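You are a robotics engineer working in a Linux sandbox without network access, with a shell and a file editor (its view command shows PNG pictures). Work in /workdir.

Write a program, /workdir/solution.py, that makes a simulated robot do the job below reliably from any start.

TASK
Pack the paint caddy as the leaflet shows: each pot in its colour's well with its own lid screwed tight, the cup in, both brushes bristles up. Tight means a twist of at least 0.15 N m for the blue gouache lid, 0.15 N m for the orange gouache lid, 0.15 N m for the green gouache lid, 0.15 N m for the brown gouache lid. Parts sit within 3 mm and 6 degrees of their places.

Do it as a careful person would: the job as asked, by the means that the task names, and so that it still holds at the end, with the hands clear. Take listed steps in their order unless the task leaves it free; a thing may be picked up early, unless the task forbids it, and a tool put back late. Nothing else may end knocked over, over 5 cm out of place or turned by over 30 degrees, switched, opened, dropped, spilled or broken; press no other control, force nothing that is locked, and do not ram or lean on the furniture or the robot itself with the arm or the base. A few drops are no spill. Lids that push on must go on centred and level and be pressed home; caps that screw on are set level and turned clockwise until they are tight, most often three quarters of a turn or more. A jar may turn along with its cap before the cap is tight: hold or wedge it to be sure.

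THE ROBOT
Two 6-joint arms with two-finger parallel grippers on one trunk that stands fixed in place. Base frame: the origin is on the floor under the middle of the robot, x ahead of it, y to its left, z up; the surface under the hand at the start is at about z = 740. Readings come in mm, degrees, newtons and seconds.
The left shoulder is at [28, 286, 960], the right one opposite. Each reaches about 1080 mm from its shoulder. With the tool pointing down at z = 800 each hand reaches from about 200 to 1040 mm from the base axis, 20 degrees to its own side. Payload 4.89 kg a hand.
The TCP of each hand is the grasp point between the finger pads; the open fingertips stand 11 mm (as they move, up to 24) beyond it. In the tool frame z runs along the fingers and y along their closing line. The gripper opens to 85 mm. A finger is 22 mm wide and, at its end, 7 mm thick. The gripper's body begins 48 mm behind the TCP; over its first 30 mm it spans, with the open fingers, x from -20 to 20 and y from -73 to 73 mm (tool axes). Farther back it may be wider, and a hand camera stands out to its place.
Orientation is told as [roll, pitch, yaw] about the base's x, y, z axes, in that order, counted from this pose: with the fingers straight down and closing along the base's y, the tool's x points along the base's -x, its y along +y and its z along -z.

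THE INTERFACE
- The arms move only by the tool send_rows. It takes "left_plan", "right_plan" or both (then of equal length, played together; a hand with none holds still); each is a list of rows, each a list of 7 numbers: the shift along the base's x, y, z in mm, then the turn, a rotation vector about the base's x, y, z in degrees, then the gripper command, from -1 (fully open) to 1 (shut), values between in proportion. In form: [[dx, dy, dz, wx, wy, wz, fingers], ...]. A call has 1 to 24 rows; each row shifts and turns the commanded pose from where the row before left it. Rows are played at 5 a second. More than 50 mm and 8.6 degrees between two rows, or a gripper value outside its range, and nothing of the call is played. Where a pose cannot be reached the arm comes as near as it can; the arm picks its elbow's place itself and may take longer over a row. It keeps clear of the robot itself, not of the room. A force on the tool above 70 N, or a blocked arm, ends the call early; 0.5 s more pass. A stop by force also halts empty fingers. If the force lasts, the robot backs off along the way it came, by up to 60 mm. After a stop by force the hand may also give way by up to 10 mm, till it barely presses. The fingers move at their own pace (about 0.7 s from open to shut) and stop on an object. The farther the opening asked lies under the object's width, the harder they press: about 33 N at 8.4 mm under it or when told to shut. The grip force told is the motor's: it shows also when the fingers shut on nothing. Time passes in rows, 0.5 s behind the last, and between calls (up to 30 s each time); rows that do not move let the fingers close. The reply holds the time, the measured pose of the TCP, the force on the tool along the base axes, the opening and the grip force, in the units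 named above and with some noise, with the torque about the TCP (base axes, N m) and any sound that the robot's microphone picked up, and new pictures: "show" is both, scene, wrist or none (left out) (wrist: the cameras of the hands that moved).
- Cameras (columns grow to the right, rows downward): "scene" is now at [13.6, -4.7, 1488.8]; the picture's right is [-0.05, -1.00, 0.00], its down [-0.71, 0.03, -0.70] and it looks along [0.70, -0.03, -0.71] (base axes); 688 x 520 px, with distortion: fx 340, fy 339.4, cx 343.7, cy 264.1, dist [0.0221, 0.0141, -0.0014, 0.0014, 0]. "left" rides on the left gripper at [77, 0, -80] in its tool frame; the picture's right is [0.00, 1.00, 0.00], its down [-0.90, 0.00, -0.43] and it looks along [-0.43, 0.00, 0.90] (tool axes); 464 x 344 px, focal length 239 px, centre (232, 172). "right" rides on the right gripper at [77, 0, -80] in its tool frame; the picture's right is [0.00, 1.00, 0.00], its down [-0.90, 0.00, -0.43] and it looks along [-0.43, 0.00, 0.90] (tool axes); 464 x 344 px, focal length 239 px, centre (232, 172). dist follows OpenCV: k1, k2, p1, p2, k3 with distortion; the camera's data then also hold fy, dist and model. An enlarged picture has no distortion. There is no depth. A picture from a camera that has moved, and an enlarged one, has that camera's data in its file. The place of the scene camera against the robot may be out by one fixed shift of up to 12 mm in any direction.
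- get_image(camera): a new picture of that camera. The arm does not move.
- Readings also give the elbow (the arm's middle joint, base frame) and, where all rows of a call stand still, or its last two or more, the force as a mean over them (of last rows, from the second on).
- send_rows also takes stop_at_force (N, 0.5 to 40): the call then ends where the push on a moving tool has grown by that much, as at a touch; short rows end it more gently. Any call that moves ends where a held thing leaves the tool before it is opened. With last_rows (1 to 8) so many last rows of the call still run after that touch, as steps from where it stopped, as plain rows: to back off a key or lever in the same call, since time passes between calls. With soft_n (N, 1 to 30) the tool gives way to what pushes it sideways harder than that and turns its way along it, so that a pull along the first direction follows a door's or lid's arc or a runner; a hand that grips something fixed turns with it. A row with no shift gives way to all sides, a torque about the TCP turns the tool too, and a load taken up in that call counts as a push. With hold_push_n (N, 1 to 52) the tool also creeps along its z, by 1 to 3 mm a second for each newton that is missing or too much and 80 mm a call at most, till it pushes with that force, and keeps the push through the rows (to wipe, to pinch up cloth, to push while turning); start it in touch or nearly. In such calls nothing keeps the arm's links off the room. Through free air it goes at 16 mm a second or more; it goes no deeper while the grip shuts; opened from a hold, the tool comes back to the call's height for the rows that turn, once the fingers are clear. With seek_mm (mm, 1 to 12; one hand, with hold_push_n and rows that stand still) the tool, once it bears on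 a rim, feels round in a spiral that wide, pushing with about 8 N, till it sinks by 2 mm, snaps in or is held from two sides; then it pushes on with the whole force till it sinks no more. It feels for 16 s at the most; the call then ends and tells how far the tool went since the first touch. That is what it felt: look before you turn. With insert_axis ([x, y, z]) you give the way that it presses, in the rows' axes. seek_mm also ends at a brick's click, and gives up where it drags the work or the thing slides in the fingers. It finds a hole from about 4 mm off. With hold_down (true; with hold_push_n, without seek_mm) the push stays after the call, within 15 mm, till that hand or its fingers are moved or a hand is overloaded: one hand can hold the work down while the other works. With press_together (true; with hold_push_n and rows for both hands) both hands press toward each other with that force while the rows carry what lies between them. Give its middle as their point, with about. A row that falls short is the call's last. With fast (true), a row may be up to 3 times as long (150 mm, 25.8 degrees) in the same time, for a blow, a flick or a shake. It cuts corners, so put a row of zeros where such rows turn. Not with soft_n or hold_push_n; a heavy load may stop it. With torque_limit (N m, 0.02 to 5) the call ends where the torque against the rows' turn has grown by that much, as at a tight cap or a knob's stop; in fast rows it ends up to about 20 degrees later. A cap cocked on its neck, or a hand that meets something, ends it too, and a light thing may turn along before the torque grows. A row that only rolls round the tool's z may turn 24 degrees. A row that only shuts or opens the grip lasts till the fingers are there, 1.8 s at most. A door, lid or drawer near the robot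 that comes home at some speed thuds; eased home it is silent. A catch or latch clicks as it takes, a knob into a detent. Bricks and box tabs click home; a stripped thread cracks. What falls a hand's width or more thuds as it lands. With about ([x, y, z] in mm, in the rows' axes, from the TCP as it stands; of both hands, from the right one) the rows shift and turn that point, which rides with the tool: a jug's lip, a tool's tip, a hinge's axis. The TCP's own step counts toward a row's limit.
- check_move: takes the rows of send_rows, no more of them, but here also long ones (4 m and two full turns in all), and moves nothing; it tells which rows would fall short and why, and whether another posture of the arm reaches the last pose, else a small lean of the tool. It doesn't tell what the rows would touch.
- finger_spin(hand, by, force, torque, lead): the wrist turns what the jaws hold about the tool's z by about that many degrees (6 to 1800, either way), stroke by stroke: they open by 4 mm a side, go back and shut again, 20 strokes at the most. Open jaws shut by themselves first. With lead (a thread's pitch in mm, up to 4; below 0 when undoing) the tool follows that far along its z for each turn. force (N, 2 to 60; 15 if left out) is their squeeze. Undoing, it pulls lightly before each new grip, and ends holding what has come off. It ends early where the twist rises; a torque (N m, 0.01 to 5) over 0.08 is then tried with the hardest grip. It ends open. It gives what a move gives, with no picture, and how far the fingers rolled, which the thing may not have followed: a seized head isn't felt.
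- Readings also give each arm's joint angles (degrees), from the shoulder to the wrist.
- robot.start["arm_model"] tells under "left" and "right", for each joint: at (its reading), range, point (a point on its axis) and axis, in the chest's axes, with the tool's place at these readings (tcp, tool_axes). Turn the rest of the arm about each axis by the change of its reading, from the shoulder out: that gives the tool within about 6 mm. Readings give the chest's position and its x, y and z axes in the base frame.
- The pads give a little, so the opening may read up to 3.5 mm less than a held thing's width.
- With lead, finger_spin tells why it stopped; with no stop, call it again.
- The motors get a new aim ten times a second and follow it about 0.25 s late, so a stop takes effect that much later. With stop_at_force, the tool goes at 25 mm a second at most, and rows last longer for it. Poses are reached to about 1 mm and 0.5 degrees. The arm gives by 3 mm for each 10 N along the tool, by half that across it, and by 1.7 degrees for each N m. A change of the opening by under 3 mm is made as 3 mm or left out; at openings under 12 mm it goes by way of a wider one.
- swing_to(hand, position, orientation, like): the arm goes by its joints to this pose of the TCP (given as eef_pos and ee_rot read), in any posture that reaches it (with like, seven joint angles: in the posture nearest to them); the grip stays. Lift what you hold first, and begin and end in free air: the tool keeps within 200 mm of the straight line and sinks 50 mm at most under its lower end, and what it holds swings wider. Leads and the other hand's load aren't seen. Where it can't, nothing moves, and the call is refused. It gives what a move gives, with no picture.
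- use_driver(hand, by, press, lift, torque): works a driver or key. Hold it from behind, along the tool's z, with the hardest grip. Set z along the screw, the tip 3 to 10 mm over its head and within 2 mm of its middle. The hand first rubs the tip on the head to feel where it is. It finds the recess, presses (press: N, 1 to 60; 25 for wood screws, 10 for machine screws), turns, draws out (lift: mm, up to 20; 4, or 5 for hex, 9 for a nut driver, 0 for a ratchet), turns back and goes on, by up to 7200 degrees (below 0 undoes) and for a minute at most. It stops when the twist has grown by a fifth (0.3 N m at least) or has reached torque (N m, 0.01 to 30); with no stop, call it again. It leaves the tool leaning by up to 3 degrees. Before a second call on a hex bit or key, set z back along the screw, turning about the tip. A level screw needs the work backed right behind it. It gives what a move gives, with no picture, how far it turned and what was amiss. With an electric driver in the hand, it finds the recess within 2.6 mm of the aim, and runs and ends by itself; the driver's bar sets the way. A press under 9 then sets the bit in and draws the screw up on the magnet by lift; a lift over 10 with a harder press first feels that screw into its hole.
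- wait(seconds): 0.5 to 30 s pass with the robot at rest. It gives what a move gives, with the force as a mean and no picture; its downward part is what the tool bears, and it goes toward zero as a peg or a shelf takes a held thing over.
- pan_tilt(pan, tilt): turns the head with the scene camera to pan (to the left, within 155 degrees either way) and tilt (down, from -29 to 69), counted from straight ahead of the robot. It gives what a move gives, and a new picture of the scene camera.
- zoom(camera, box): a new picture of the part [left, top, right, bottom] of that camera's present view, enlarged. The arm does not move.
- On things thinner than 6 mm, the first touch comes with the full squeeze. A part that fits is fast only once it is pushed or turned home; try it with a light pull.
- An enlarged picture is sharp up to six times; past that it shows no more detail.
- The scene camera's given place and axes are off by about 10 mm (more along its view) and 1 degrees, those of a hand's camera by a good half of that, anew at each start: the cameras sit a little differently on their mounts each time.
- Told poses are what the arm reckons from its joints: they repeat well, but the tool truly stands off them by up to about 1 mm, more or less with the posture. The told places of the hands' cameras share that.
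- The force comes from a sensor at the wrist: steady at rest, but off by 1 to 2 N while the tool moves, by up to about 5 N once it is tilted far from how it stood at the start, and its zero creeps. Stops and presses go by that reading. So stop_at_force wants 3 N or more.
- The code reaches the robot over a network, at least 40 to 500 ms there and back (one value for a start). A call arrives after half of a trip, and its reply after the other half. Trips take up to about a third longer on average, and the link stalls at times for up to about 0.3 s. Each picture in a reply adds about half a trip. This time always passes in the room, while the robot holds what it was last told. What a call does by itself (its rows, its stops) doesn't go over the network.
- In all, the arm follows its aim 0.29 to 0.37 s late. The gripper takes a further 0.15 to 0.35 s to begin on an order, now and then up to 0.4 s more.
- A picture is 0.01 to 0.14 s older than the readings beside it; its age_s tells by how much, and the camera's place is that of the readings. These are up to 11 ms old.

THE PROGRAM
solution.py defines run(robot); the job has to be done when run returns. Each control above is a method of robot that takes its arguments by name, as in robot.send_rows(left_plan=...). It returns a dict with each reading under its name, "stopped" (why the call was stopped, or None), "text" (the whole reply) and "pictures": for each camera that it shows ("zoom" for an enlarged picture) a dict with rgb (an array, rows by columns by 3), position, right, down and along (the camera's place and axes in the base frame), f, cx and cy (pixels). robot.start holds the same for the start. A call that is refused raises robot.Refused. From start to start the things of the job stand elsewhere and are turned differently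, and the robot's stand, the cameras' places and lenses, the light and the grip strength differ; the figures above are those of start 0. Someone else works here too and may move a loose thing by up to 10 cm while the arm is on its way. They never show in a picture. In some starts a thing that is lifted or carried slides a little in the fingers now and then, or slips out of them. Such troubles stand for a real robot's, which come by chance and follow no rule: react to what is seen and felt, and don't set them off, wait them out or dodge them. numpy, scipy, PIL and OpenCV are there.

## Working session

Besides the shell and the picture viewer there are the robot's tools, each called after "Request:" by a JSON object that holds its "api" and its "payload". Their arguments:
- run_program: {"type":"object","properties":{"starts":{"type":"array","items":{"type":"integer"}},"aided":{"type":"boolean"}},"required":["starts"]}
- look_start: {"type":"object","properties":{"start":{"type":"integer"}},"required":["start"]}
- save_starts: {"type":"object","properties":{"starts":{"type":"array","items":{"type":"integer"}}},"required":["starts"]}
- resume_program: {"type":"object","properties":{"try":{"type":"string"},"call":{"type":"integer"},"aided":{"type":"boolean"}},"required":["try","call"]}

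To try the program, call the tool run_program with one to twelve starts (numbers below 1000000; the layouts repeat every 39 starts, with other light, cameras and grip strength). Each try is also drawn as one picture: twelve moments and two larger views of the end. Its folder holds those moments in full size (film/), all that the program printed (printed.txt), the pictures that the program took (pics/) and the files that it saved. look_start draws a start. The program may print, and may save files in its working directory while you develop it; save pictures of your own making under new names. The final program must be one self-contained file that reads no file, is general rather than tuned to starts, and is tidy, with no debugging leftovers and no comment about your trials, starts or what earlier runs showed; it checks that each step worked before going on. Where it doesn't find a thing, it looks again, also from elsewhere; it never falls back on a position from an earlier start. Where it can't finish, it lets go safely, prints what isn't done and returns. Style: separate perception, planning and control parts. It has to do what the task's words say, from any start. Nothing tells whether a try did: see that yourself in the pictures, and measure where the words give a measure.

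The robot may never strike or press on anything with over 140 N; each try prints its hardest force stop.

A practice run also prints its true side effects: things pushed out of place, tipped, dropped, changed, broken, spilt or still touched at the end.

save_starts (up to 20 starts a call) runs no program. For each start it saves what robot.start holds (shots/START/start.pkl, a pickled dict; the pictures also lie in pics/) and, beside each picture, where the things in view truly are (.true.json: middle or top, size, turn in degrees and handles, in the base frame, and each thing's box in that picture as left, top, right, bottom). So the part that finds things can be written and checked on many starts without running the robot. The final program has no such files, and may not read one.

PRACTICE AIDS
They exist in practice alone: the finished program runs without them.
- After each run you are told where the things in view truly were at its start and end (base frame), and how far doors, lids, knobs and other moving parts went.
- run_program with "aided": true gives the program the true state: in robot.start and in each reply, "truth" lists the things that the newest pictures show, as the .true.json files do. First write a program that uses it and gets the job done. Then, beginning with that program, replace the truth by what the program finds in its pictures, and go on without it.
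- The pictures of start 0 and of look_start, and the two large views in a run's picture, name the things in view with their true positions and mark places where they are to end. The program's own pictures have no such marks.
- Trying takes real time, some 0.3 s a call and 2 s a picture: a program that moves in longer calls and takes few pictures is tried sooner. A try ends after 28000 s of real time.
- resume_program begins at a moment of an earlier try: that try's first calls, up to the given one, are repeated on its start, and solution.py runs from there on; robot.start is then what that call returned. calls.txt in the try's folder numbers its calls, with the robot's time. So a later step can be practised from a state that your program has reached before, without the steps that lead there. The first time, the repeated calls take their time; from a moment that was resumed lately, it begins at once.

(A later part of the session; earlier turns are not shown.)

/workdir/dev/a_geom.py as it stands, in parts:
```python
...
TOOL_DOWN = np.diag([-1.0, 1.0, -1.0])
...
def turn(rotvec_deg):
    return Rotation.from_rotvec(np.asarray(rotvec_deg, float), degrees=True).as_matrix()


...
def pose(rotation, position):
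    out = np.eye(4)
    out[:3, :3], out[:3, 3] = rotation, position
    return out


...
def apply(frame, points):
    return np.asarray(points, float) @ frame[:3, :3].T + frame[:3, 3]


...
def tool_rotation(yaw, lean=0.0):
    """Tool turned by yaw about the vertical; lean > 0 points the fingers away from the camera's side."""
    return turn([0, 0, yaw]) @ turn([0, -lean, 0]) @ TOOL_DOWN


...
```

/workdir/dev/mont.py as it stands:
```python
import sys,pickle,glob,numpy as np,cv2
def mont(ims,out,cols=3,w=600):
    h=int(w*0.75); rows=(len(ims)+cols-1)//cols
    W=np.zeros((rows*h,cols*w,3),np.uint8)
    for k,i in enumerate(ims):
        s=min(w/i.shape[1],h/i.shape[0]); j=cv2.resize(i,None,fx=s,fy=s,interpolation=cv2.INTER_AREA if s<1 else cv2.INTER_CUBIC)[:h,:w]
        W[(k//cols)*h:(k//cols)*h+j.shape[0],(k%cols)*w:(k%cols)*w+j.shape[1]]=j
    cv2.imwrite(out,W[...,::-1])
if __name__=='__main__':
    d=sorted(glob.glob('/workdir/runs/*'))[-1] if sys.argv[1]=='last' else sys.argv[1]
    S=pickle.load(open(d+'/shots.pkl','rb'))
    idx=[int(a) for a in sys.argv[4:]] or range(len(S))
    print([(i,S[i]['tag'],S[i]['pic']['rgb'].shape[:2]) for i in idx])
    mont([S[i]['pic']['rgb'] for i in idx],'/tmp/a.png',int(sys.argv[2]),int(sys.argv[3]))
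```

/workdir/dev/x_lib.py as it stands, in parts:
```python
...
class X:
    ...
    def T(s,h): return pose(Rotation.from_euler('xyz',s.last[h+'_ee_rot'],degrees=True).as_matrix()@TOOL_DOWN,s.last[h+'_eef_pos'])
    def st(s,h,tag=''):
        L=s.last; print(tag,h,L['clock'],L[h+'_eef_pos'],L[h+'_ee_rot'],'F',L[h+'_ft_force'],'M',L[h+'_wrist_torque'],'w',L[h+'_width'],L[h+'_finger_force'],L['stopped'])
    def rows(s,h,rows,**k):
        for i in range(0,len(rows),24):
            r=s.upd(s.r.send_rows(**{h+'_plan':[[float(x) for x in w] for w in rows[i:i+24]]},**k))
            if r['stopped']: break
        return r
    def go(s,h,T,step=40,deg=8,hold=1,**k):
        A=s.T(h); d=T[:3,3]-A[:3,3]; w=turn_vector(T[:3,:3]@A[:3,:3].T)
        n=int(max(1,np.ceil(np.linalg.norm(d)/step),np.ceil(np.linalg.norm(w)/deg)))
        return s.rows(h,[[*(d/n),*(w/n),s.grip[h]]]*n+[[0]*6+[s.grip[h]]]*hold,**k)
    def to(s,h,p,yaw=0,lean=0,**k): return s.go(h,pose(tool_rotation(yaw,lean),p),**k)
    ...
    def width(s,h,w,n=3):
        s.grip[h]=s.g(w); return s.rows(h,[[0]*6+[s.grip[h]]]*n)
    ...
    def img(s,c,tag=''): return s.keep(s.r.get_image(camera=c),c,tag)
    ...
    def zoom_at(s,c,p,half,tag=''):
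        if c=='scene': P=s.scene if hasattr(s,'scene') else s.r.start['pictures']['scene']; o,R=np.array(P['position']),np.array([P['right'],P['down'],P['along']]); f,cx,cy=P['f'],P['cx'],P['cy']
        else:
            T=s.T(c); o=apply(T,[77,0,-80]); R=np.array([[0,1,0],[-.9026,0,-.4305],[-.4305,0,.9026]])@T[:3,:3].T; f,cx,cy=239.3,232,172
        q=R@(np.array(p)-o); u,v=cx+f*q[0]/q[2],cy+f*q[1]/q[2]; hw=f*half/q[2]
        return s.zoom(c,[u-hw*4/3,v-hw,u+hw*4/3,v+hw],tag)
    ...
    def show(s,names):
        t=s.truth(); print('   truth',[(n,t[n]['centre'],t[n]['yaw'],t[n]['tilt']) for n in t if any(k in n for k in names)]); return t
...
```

Request:
{"api": "resume_program", "payload": {"try": "runs/005_start4", "call": 28, "aided": true}}

```text
start 4: the program ran to its end; ended at 125 s after 52 calls; force stops 0; side effects: pc caddy is still touched; pc pot blue is still touched; pc lid blue is still touched; picture: runs/007_start4/film.png
truly, at the start (base frame, mm): wooden paint caddy middle [775.0, -75.0, 758.0], turned -90.0 degrees; blue gouache pot middle [684.0, 154.0, 777.0], turned 70.0 degrees; orange gouache pot middle [673.0, 304.0, 777.0], turned 89.0 degrees; green gouache pot middle [847.0, 84.0, 777.0], turned -175.0 degrees; brown gouache pot middle [856.0, 236.0, 777.0], turned -96.0 degrees; white brush cup middle [900.0, -79.0, 763.0], turned 71.0 degrees; thick stencil brush middle [863.0, -265.0, 770.0], turned -90.0 degrees; thin stencil brush middle [863.0, -325.0, 768.0], turned -90.0 degrees; blue gouache lid middle [561.0, -537.0, 746.0], turned 68.0 degrees; orange gouache lid middle [877.0, -391.0, 758.0], turned -109.0 degrees; green gouache lid middle [564.0, -323.0, 746.0], turned -79.0 degrees; brown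 gouache lid middle [569.0, -452.0, 746.0], turned 105.0 degrees; lid ware board middle [825.0, -360.0, 753.0], turned -90.0 degrees; paint pot ware board middle [825.0, 210.0, 746.0], turned -90.0 degrees
truly, at the end (base frame, mm): wooden paint caddy middle [775.0, -75.0, 758.0], turned -90.0 degrees; blue gouache pot middle [738.0, 4.0, 771.0], turned 57.0 degrees; orange gouache pot middle [673.0, 304.0, 777.0], turned 89.0 degrees; green gouache pot middle [847.0, 84.0, 777.0], turned -175.0 degrees; brown gouache pot middle [856.0, 236.0, 777.0], turned -96.0 degrees; white brush cup middle [900.0, -79.0, 763.0], turned 71.0 degrees; blue gouache lid middle [738.0, 5.0, 793.0], turned -107.0 degrees; green gouache lid middle [564.0, -323.0, 746.0], turned -79.0 degrees; paint pot ware board middle [825.0, 210.0, 746.0], turned -90.0 degrees; paint caddy leaflet middle [1090.0, -75.0, 873.0], turned -90.0 degrees; lid ware board middle [825.0, -360.0, 753.0], turned -90.0 degrees
, 0.08] w 45.5 41.9 None
   truth [('wooden paint caddy', [775.0, -75.0, 758.0], -90.0, 0), ('blue gouache pot', [738.0, 4.0, 771.0], 54.0, 0), ('blue gouache lid', [738.0, 4.0, 793.0], -125.0, 0)]
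tight right 100.4 [737.7, 5.4, 802.9] [0.9, 0.3, -96.4] F [-8.2, -1.9, 30.7] M [0.02, 0.22, 0.05] w 45.5 41.5 None
tight right 101.9 [738.0, 5.9, 794.5] [0.9, 0.7, -99.5] F [-6.6, 0.6, 30.9] M [-0.05, 0.26, -0.01] w 45.1 40.3 None
tight right 103.5 [738.1, 6.1, 785.4] [1.0, 0.7, -102.7] F [-5.7, 0.8, 29.8] M [-0.05, 0.06, -0.01] w 44.8 39.7 None
   truth [('wooden paint caddy', [775.0, -75.0, 758.0], -90.0, 0), ('blue gouache pot', [738.0, 4.0, 771.0], 54.0, 0), ('blue gouache lid', [738.0, 4.0, 793.0], -126.0, 0)]
tight right 105.1 [738.3, 5.7, 781.5] [0.4, 0.5, -104.9] F [-8.6, 0.0, 39.1] M [-0.28, 0.56, 0.33] w 45.5 39.9 None
tight right 106.6 [738.3, 5.4, 781.3] [0.2, 0.3, -107.5] F [-8.6, -3.4, 39.6] M [-0.21, 0.64, 0.62] w 45.5 40.0 None
undo right 108.1 [738.3, 5.5, 781.3] [0.2, 0.4, -107.4] F [-8.7, -2.3, 39.2] M [-0.14, 0.65, -0.2] w 45.5 40.3 None
undo right 109.7 [738.3, 5.9, 781.3] [0.2, 0.8, -105.6] F [-9.7, -1.9, 39.8] M [0.0, 0.59, -0.47] w 45.5 40.7 None
undo right 111.2 [738.4, 6.2, 781.4] [0.3, 0.9, -103.7] F [-10.1, -1.2, 41.4] M [0.18, 0.6, -0.56] w 45.5 40.2 None
undo right 112.7 [738.1, 6.5, 781.5] [0.3, 0.9, -101.9] F [-9.6, -0.5, 40.8] M [0.06, 0.68, -0.61] w 45.1 39.4 None
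undo right 114.2 [738.0, 6.7, 781.5] [0.3, 0.9, -99.7] F [-9.5, -0.8, 39.1] M [0.14, 0.62, -0.6] w 45.5 39.9 None
undo right 115.8 [737.9, 6.7, 781.5] [0.3, 0.9, -97.7] F [-9.0, 1.6, 40.7] M [0.13, 0.67, -0.61] w 45.5 40.5 None
undo right 117.3 [737.8, 6.7, 781.4] [0.4, 1.0, -95.7] F [-8.5, 1.7, 40.2] M [0.12, 0.73, -0.57] w 45.5 40.5 None
undo right 118.8 [737.7, 6.7, 781.4] [0.4, 1.0, -93.8] F [-8.6, 2.0, 40.4] M [0.05, 0.72, -0.55] w 45.5 39.5 None
undo right 120.3 [737.6, 6.7, 781.4] [0.4, 0.9, -91.6] F [-8.2, 1.6, 38.5] M [0.13, 0.68, -0.56] w 45.5 40.2 None
undo right 121.9 [737.6, 6.7, 781.4] [0.4, 0.8, -89.6] F [-8.3, 1.8, 41.0] M [0.05, 0.72, -0.5] w 45.5 40.8 None
undo right 123.4 [737.4, 6.7, 781.3] [0.4, 0.7, -87.6] F [-8.6, -0.7, 39.0] M [0.13, 0.71, -0.48] w 45.5 40.0 None
undo right 124.9 [737.3, 6.6, 781.3] [0.4, 0.8, -85.5] F [-9.3, 0.1, 39.5] M [-0.1, 0.63, -0.51] w 45.5 40.5 None
   truth [('wooden paint caddy', [775.0, -75.0, 758.0], -90.0, 0), ('blue gouache pot', [738.0, 4.0, 771.0], 57.0, 1), ('blue gouache lid', [738.0, 5.0, 793.0], -107.0, 1)]
```

```bash
cd /workdir; d=$(ls -d runs/* | tail -1); head -34 $d/printed.txt
```

```text
regrip right 47.3 [736.5, 3.3, 814.1] [0.2, 0.0, 100.1] F [-0.6, -0.1, 0.8] M [0.02, -0.09, 0.01] w 45.5 41.7 None
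push right 48.6 [736.5, 3.5, 813.8] [-0.1, 0.0, 100.1] F [-5.9, -2.9, 21.7] M [-0.06, 0.04, -0.01] w 45.5 41.5 None
turn right 55.7 [737.2, 3.7, 812.0] [-0.1, -0.2, -79.6] F [-5.3, 0.2, 23.5] M [-0.12, 0.27, 0.04] w 45.5 41.5 None
   truth [('blue gouache pot', [737.0, 4.0, 771.0], 67.0, 0), ('blue gouache lid', [737.0, 4.0, 796.0], -112.0, 0)]
regrip right 63.9 [736.3, 2.3, 813.4] [0.2, 0.2, 100.1] F [-0.4, -0.2, 0.2] M [0.04, 0.05, -0.01] w 45.5 41.4 None
push right 65.2 [736.7, 2.5, 813.0] [0.2, 0.2, 100.1] F [-2.5, -2.4, 20.7] M [-0.11, 0.28, 0.0] w 45.5 42.0 None
turn right 70.7 [737.0, 4.8, 811.3] [0.3, 0.5, -79.6] F [-4.4, 2.2, 22.4] M [-0.2, 0.04, 0.05] w 45.5 41.5 None
   truth [('blue gouache pot', [737.0, 4.0, 771.0], 66.0, 0), ('blue gouache lid', [737.0, 4.0, 794.0], 68.0, 0)]
regrip right 78.4 [736.5, 2.5, 811.8] [0.2, 0.0, 100.1] F [0.0, -0.2, 2.7] M [0.03, 0.0, 0.0] w 45.5 41.2 None
push right 79.7 [737.0, 2.9, 811.2] [0.2, 0.0, 100.1] F [-1.3, -2.0, 20.8] M [-0.12, 0.26, 0.01] w 45.5 41.2 None
turn right 84.8 [736.5, 3.9, 810.0] [0.5, 0.2, -66.7] F [-1.5, -0.8, 2.1] M [-0.1, 0.05, -0.01] w 45.5 41.7 stopped in row 18 (right hand): the torque grew by the amount asked; the commanded pose is now the measured one
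   truth [('blue gouache pot', [737.0, 3.0, 771.0], 69.0, 0), ('blue gouache lid', [737.0, 3.0, 793.0], -98.0, 0)]
tight right 86.4 [736.8, 4.7, 809.9] [0.6, 0.3, -69.4] F [-6.1, -3.4, 22.1] M [-0.04, 0.13, 0.07] w 45.5 41.5 None
tight right 87.9 [736.9, 4.9, 809.9] [0.6, 0.2, -72.4] F [-5.8, -2.6, 21.5] M [-0.15, 0.17, 0.06] w 45.5 41.4 None
tight right 89.5 [736.9, 4.8, 809.9] [0.6, 0.3, -75.4] F [-4.8, -0.8, 21.3] M [-0.05, 0.18, 0.06] w 45.5 41.2 None
   truth [('wooden paint caddy', [775.0, -75.0, 758.0], -90.0, 0), ('blue gouache pot', [737.0, 4.0, 771.0], 64.0, 0), ('blue gouache lid', [737.0, 4.0, 793.0], -107.0, 0)]
tight right 91.1 [737.0, 4.9, 809.8] [0.6, 0.2, -78.4] F [-5.3, -2.7, 22.3] M [-0.1, 0.21, 0.07] w 45.5 41.7 None
tight right 92.6 [737.1, 4.9, 809.8] [0.6, 0.3, -81.4] F [-5.3, -2.7, 21.9] M [-0.07, 0.19, 0.06] w 45.5 41.5 None
tight right 94.1 [737.2, 4.8, 809.8] [0.6, 0.4, -84.4] F [-4.2, -0.4, 22.2] M [-0.08, 0.24, 0.06] w 45.5 41.3 None
   truth [('wooden paint caddy', [775.0, -75.0, 758.0], -90.0, 0), ('blue gouache pot', [738.0, 4.0, 771.0], 60.0, 0), ('blue gouache lid', [738.0, 4.0, 793.0], -116.0, 0)]
tight right 95.7 [737.2, 4.9, 809.6] [0.7, 0.4, -87.4] F [-4.8, -0.4, 22.0] M [-0.09, 0.11, 0.07] w 45.5 41.7 None
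tight right 97.3 [737.3, 4.9, 809.6] [0.7, 0.5, -90.5] F [-4.5, -0.3, 21.4] M [-0.09, 0.19, 0.09] w 45.5 41.9 None
tight right 98.8 [737.3, 5.0, 809.6] [0.7, 0.5, -93.4] F [-4.1, -0.6, 21.7] M [-0.04, 0.29, 0.08] w 45.5 41.9 None
   truth [('wooden paint caddy', [775.0, -75.0, 758.0], -90.0, 0), ('blue gouache pot', [738.0, 4.0, 771.0], 54.0, 0), ('blue gouache lid', [738.0, 4.0, 793.0], -125.0, 0)]
tight right 100.4 [737.7, 5.4, 802.9] [0.9, 0.3, -96.4] F [-8.2, -1.9, 30.7] M [0.02, 0.22, 0.05] w 45.5 41.5 None
tight right 101.9 [738.0, 5.9, 794.5] [0.9, 0.7, -99.5] F [-6.6, 0.6, 30.9] M [-0.05, 0.26, -0.01] w 45.1 40.3 None
tight right 103.5 [738.1, 6.1, 785.4] [1.0, 0.7, -102.7] F [-5.7, 0.8, 29.8] M [-0.05, 0.06, -0.01] w 44.8 39.7 None
   truth [('wooden paint caddy', [775.0, -75.0, 758.0], -90.0, 0), ('blue gouache pot', [738.0, 4.0, 771.0], 54.0, 0), ('blue gouache lid', [738.0, 4.0, 793.0], -126.0, 0)]
tight right 105.1 [738.3, 5.7, 781.5] [0.4, 0.5, -104.9] F [-8.6, 0.0, 39.1] M [-0.28, 0.56, 0.33] w 45.5 39.9 None
tight right 106.6 [738.3, 5.4, 781.3] [0.2, 0.3, -107.5] F [-8.6, -3.4, 39.6] M [-0.21, 0.64, 0.62] w 45.5 40.0 None
undo right 108.1 [738.3, 5.5, 781.3] [0.2, 0.4, -107.4] F [-8.7, -2.3, 39.2] M [-0.14, 0.65, -0.2] w 45.5 40.3 None
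undo right 109.7 [738.3, 5.9, 781.3] [0.2, 0.8, -105.6] F [-9.7, -1.9, 39.8] M [0.0, 0.59, -0.47] w 45.5 40.7 None
undo right 111.2 [738.4, 6.2, 781.4] [0.3, 0.9, -103.7] F [-10.1, -1.2, 41.4] M [0.18, 0.6, -0.56] w 45.5 40.2 None
undo right 112.7 [738.1, 6.5, 781.5] [0.3, 0.9, -101.9] F [-9.6, -0.5, 40.8] M [0.06, 0.68, -0.61] w 45.1 39.4 None
```

```bash
cd /workdir; grep -n "84.8\|84.9" runs/007_start4/calls.txt; head -3 runs/007_start4/calls.txt
cat > dev/e3.py <<'E'
def run(robot):
    x=X(robot); p=x.T('right')[:3,3].copy(); p[:2]=[736.5,3]
    x.width('right',56,1); x.go('right',pose(tool_rotation(100),p),deg=20); x.go('right',pose(tool_rotation(100),p)); x.width('right',0,1); x.st('right','regrip'); x.show(['blue'])
    for F,rate,n in ((18,3,6),(18,3,6),(18,6,4),(18,12,2),(10,6,4),(5,6,4),(24,6,4)):
        x.rows('right',[[0,0,0,0,0,0,1]]*3,hold_push_n=F); x.st('right','push')
        r=x.rows('right',[[0,0,0,0,0,-rate,1]]*n,hold_push_n=F,torque_limit=0.35); x.st('right',f'turn {F} {rate}'); x.show(['blue'])
E
cat dev/a_geom.py dev/x_lib.py dev/e3.py > solution.py
```

```text
48:48 84.8 s send_rows
49:49 84.8 s get_image
1 1.9 s send_rows
2 4.2 s send_rows
3 6.2 s send_rows
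```

Request:
{"api": "resume_program", "payload": {"try": "runs/007_start4", "call": 48, "aided": true}}

```text
start 4: the program ran to its end; ended at 117 s after 26 calls; force stops 0; side effects: pc lid blue is still touched; picture: runs/008_start4/film.png
truly, at the start (base frame, mm): wooden paint caddy middle [775.0, -75.0, 758.0], turned -90.0 degrees; blue gouache pot middle [684.0, 154.0, 777.0], turned 70.0 degrees; orange gouache pot middle [673.0, 304.0, 777.0], turned 89.0 degrees; green gouache pot middle [847.0, 84.0, 777.0], turned -175.0 degrees; brown gouache pot middle [856.0, 236.0, 777.0], turned -96.0 degrees; white brush cup middle [900.0, -79.0, 763.0], turned 71.0 degrees; thick stencil brush middle [863.0, -265.0, 770.0], turned -90.0 degrees; thin stencil brush middle [863.0, -325.0, 768.0], turned -90.0 degrees; blue gouache lid middle [561.0, -537.0, 746.0], turned 68.0 degrees; orange gouache lid middle [877.0, -391.0, 758.0], turned -109.0 degrees; green gouache lid middle [564.0, -323.0, 746.0], turned -79.0 degrees; brown gouache lid middle [569.0, -452.0, 746.0], turned 105.0 degrees; lid ware board middle [825.0, -360.0, 753.0], turned -90.0 degrees; paint pot ware board middle [825.0, 210.0, 746.0], turned -90.0 degrees
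truly, at the end (base frame, mm): wooden paint caddy middle [775.0, -75.0, 758.0], turned -90.0 degrees; blue gouache pot middle [737.0, 4.0, 771.0], turned -59.0 degrees; orange gouache pot middle [673.0, 304.0, 777.0], turned 89.0 degrees; green gouache pot middle [847.0, 84.0, 777.0], turned -175.0 degrees; brown gouache pot middle [856.0, 236.0, 777.0], turned -96.0 degrees; white brush cup middle [900.0, -79.0, 763.0], turned 71.0 degrees; blue gouache lid middle [738.0, 4.0, 793.0], turned 118.0 degrees; green gouache lid middle [564.0, -323.0, 746.0], turned -79.0 degrees; paint pot ware board middle [825.0, 210.0, 746.0], turned -90.0 degrees; paint caddy leaflet middle [1090.0, -75.0, 873.0], turned -90.0 degrees; lid ware board middle [825.0, -360.0, 753.0], turned -90.0 degrees
1, 0.0, 99.6] F [-1.8, -1.7, 17.5] M [-0.06, 0.41, 0.02] w 45.5 41.6 None
turn 18 3 right 97.1 [737.0, 2.7, 810.3] [0.1, -0.1, 82.1] F [-3.0, -2.0, 17.5] M [-0.13, 0.27, 0.1] w 45.5 41.1 None
   truth [('blue gouache pot', [737.0, 3.0, 771.0], 58.0, 0), ('blue gouache lid', [737.0, 3.0, 793.0], -116.0, 0)]
push right 98.5 [737.2, 2.8, 810.3] [0.0, -0.2, 81.8] F [-2.5, -1.6, 17.7] M [-0.09, 0.29, 0.0] w 45.5 41.1 None
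turn 18 3 right 101.2 [736.6, 3.3, 810.0] [0.1, -0.5, 64.2] F [-3.1, 0.6, 17.2] M [-0.02, 0.18, 0.13] w 45.5 41.1 None
   truth [('blue gouache pot', [737.0, 4.0, 771.0], 41.0, 0), ('blue gouache lid', [737.0, 4.0, 793.0], -134.0, 0)]
push right 102.8 [736.5, 3.3, 810.0] [0.0, -0.6, 63.8] F [-0.8, 0.6, 16.8] M [-0.05, 0.15, -0.01] w 45.5 41.4 None
turn 18 6 right 105.2 [736.6, 3.9, 810.2] [0.1, -0.3, 40.1] F [-3.7, 0.0, 17.6] M [0.15, 0.15, 0.14] w 45.5 41.4 None
   truth [('blue gouache pot', [737.0, 4.0, 771.0], 18.0, 0), ('blue gouache lid', [737.0, 4.0, 793.0], -158.0, 0)]
push right 106.6 [736.7, 3.8, 810.2] [0.0, -0.4, 39.9] F [-4.0, -0.4, 17.5] M [0.13, 0.1, 0.01] w 45.5 41.1 None
turn 18 12 right 107.7 [736.3, 4.2, 810.2] [0.1, -0.5, 16.5] F [-2.7, 1.6, 18.4] M [0.11, 0.14, 0.21] w 45.5 41.5 None
   truth [('blue gouache pot', [737.0, 4.0, 771.0], -3.0, 0), ('blue gouache lid', [737.0, 4.0, 793.0], 179.0, 0)]
push right 109.1 [736.4, 4.1, 810.3] [0.0, -0.4, 16.0] F [-1.8, 1.0, 9.7] M [0.14, 0.03, 0.02] w 45.5 41.6 None
turn 10 6 right 110.7 [736.3, 4.1, 810.3] [0.1, -0.5, -7.9] F [-1.1, 3.3, 9.1] M [0.15, -0.05, 0.09] w 45.5 41.6 None
   truth [('blue gouache pot', [737.0, 4.0, 771.0], -27.0, 0), ('blue gouache lid', [737.0, 4.0, 793.0], 154.0, 0)]
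push right 112.1 [736.5, 4.1, 810.3] [0.0, -0.5, -8.1] F [-1.0, 1.7, 6.3] M [0.18, -0.03, 0.01] w 45.5 41.1 None
turn 5 6 right 113.8 [736.8, 4.2, 810.3] [0.2, -0.3, -32.0] F [-0.9, 2.5, 5.8] M [0.07, -0.07, 0.08] w 45.5 41.2 None
   truth [('blue gouache pot', [738.0, 4.0, 771.0], -52.0, 0), ('blue gouache lid', [738.0, 4.0, 793.0], 130.0, 0)]
push right 115.2 [736.9, 4.1, 810.2] [0.2, -0.4, -32.2] F [-4.7, 2.4, 23.1] M [0.0, 0.11, 0.01] w 45.5 41.9 None
turn 24 6 right 116.6 [736.7, 4.0, 810.3] [0.2, -0.3, -44.1] F [-1.1, 0.4, 1.9] M [-0.07, 0.03, -0.01] w 45.5 41.4 stopped in row 3 (right hand): the torque grew by the amount asked; the commanded pose is now the measured one
   truth [('blue gouache pot', [737.0, 4.0, 771.0], -60.0, 0), ('blue gouache lid', [738.0, 4.0, 793.0], 118.0, 0)]
```

```bash
cd /workdir; cat > dev/e4.py <<'E'
def run(robot):
    x=X(robot); T={t['name']:t for t in robot.start['truth']}
    x.to('left',[520,430,1130]); 
    x.to('right',[480,-30,1010],lean=-45)
    for w in (85,56,20):
        x.width('right',w); x.st('right'); x.zoom_at('scene',apply(x.T('right'),[0,0,-55]),100,'gripper')
    x.to('right',[480,-30,1010],lean=-45); x.go('right',pose(tool_rotation(0,-45)@turn([0,0,-90]),[480,-30,1010]));x.st('right'); x.zoom_at('scene',apply(x.T('right'),[0,0,-55]),100,'gripper')
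    x.zoom_at('scene',apply(x.T('right'),[0,0,-180]),220,'gripper')
    x.to('right',[520,-480,1130]); x.img('scene','park')
E
cat dev/a_geom.py dev/x_lib.py dev/e4.py > solution.py
```

```text
(no output)
```

Request:
{"api": "run_program", "payload": {"starts": [4], "aided": true}}

```text
start 4: the program ran to its end; ended at 19 s after 14 calls; force stops 0; side effects: none; picture: runs/009_start4/film.png
truly, at the start (base frame, mm): wooden paint caddy middle [775.0, -75.0, 758.0], turned -90.0 degrees; blue gouache pot middle [684.0, 154.0, 777.0], turned 70.0 degrees; orange gouache pot middle [673.0, 304.0, 777.0], turned 89.0 degrees; green gouache pot middle [847.0, 84.0, 777.0], turned -175.0 degrees; brown gouache pot middle [856.0, 236.0, 777.0], turned -96.0 degrees; white brush cup middle [900.0, -79.0, 763.0], turned 71.0 degrees; thick stencil brush middle [863.0, -265.0, 770.0], turned -90.0 degrees; thin stencil brush middle [863.0, -325.0, 768.0], turned -90.0 degrees; blue gouache lid middle [561.0, -537.0, 746.0], turned 68.0 degrees; orange gouache lid middle [877.0, -391.0, 758.0], turned -109.0 degrees; green gouache lid middle [564.0, -323.0, 746.0], turned -79.0 degrees; brown gouache lid middle [569.0, -452.0, 746.0], turned 105.0 degrees; lid ware board middle [825.0, -360.0, 753.0], turned -90.0 degrees; paint pot ware board middle [825.0, 210.0, 746.0], turned -90.0 degrees
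truly, at the end (base frame, mm): wooden paint caddy middle [775.0, -75.0, 758.0], turned -90.0 degrees; blue gouache pot middle [684.0, 154.0, 777.0], turned 70.0 degrees; orange gouache pot middle [673.0, 304.0, 777.0], turned 89.0 degrees; green gouache pot middle [847.0, 84.0, 777.0], turned -175.0 degrees; brown gouache pot middle [856.0, 236.0, 777.0], turned -96.0 degrees; white brush cup middle [900.0, -79.0, 763.0], turned 71.0 degrees; thick stencil brush middle [863.0, -265.0, 770.0], turned -90.0 degrees; thin stencil brush middle [863.0, -325.0, 768.0], turned -90.0 degrees; blue gouache lid middle [561.0, -537.0, 746.0], turned 68.0 degrees; orange gouache lid middle [877.0, -391.0, 758.0], turned -109.0 degrees; green gouache lid middle [564.0, -323.0, 746.0], turned -79.0 degrees; brown gouache lid middle [569.0, -452.0, 746.0], turned 105.0 degrees
 right 6.8 [479.7, -30.1, 1009.7] [0.1, 45.0, 0.1] F [-0.7, -1.0, 0.2] M [0.05, -0.1, -0.09] w 85.1 0.0 None
 right 8.8 [479.7, -30.1, 1009.7] [0.1, 45.0, 0.1] F [-0.8, -0.7, -0.3] M [0.02, -0.06, -0.07] w 56.2 0.0 None
 right 10.8 [479.7, -30.2, 1009.7] [0.1, 45.0, 0.1] F [-0.6, -0.8, -0.3] M [0.04, -0.03, -0.08] w 20.4 0.1 None
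 right 15.3 [480.1, -29.6, 1010.0] [45.0, 0.1, 90.0] F [-1.0, -0.1, -0.5] M [-0.02, -0.05, -0.02] w 20.4 0.0 None
```

```bash
cd /workdir; cat > dev/m2.py <<'E'
import sys; sys.path.insert(0,'/workdir/dev')
from a_geom import *
from mont import mont
import pickle,glob
d=sorted(glob.glob('/workdir/runs/*'))[-1]
S=pickle.load(open(d+'/shots.pkl','rb'))
def proj(P,X):
    q=(X-P['position'])@np.array([P['right'],P['down'],P['along']]).T
    return np.stack([P['cx']+P['f']*q[...,0]/q[...,2],P['cy']+P['f']*q[...,1]/q[...,2]],-1)
ims=[]
for k in range(4):
    s=S[k]; P=s['pic']; T=pose(Rotation.from_euler('xyz',s['state']['right_ee_rot'],degrees=True).as_matrix()@TOOL_DOWN,s['state']['right_eef_pos'])
    a,b=np.meshgrid(np.arange(-120,120,.4),np.arange(-140,40,.4))
    X=apply(T,np.stack([0*a,a,b] if k<3 else [a,0*a,b],-1))
    uv=proj(P,X).astype(np.float32)-.5
    im=cv2.remap(P['rgb'],uv[...,0],uv[...,1],cv2.INTER_LINEAR)
    im=(255*(im/255.)**0.6).astype(np.uint8)
    for t in range(-120,121,20): cv2.line(im,(int((t+120)/.4),0),(int((t+120)/.4),600),(0,0,255) if t else (255,0,0),1)
    for t in range(-140,41,20): cv2.line(im,(0,int((t+140)/.4)),(800,int((t+140)/.4)),(0,0,255) if t else (255,0,0),1)
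    ims.append(im)
ims+=[S[4]['pic']['rgb']]
P=S[5]['pic']
a,b=np.meshgrid(np.arange(700,-1000,-2.833),np.arange(1400,125,-2.833))
uv=proj(P,np.stack([b,a,0*a+740],-1)).astype(np.float32)-.5
im=cv2.remap(P['rgb'],uv[...,0],uv[...,1],cv2.INTER_LINEAR)
for t in range(-1000,701,200): cv2.line(im,(int((700-t)/2.833),0),(int((700-t)/2.833),600),(0,0,255) if t else (255,0,0),1)
for t in range(200,1401,200): cv2.line(im,(0,int((1400-t)/2.833)),(800,int((1400-t)/2.833)),(0,0,255) if t!=1000 else (255,0,0),1)
ims.append(im)
mont(ims,'/tmp/a.png',3,600)
E
python3 dev/m2.py
```

```text
(no output)
```

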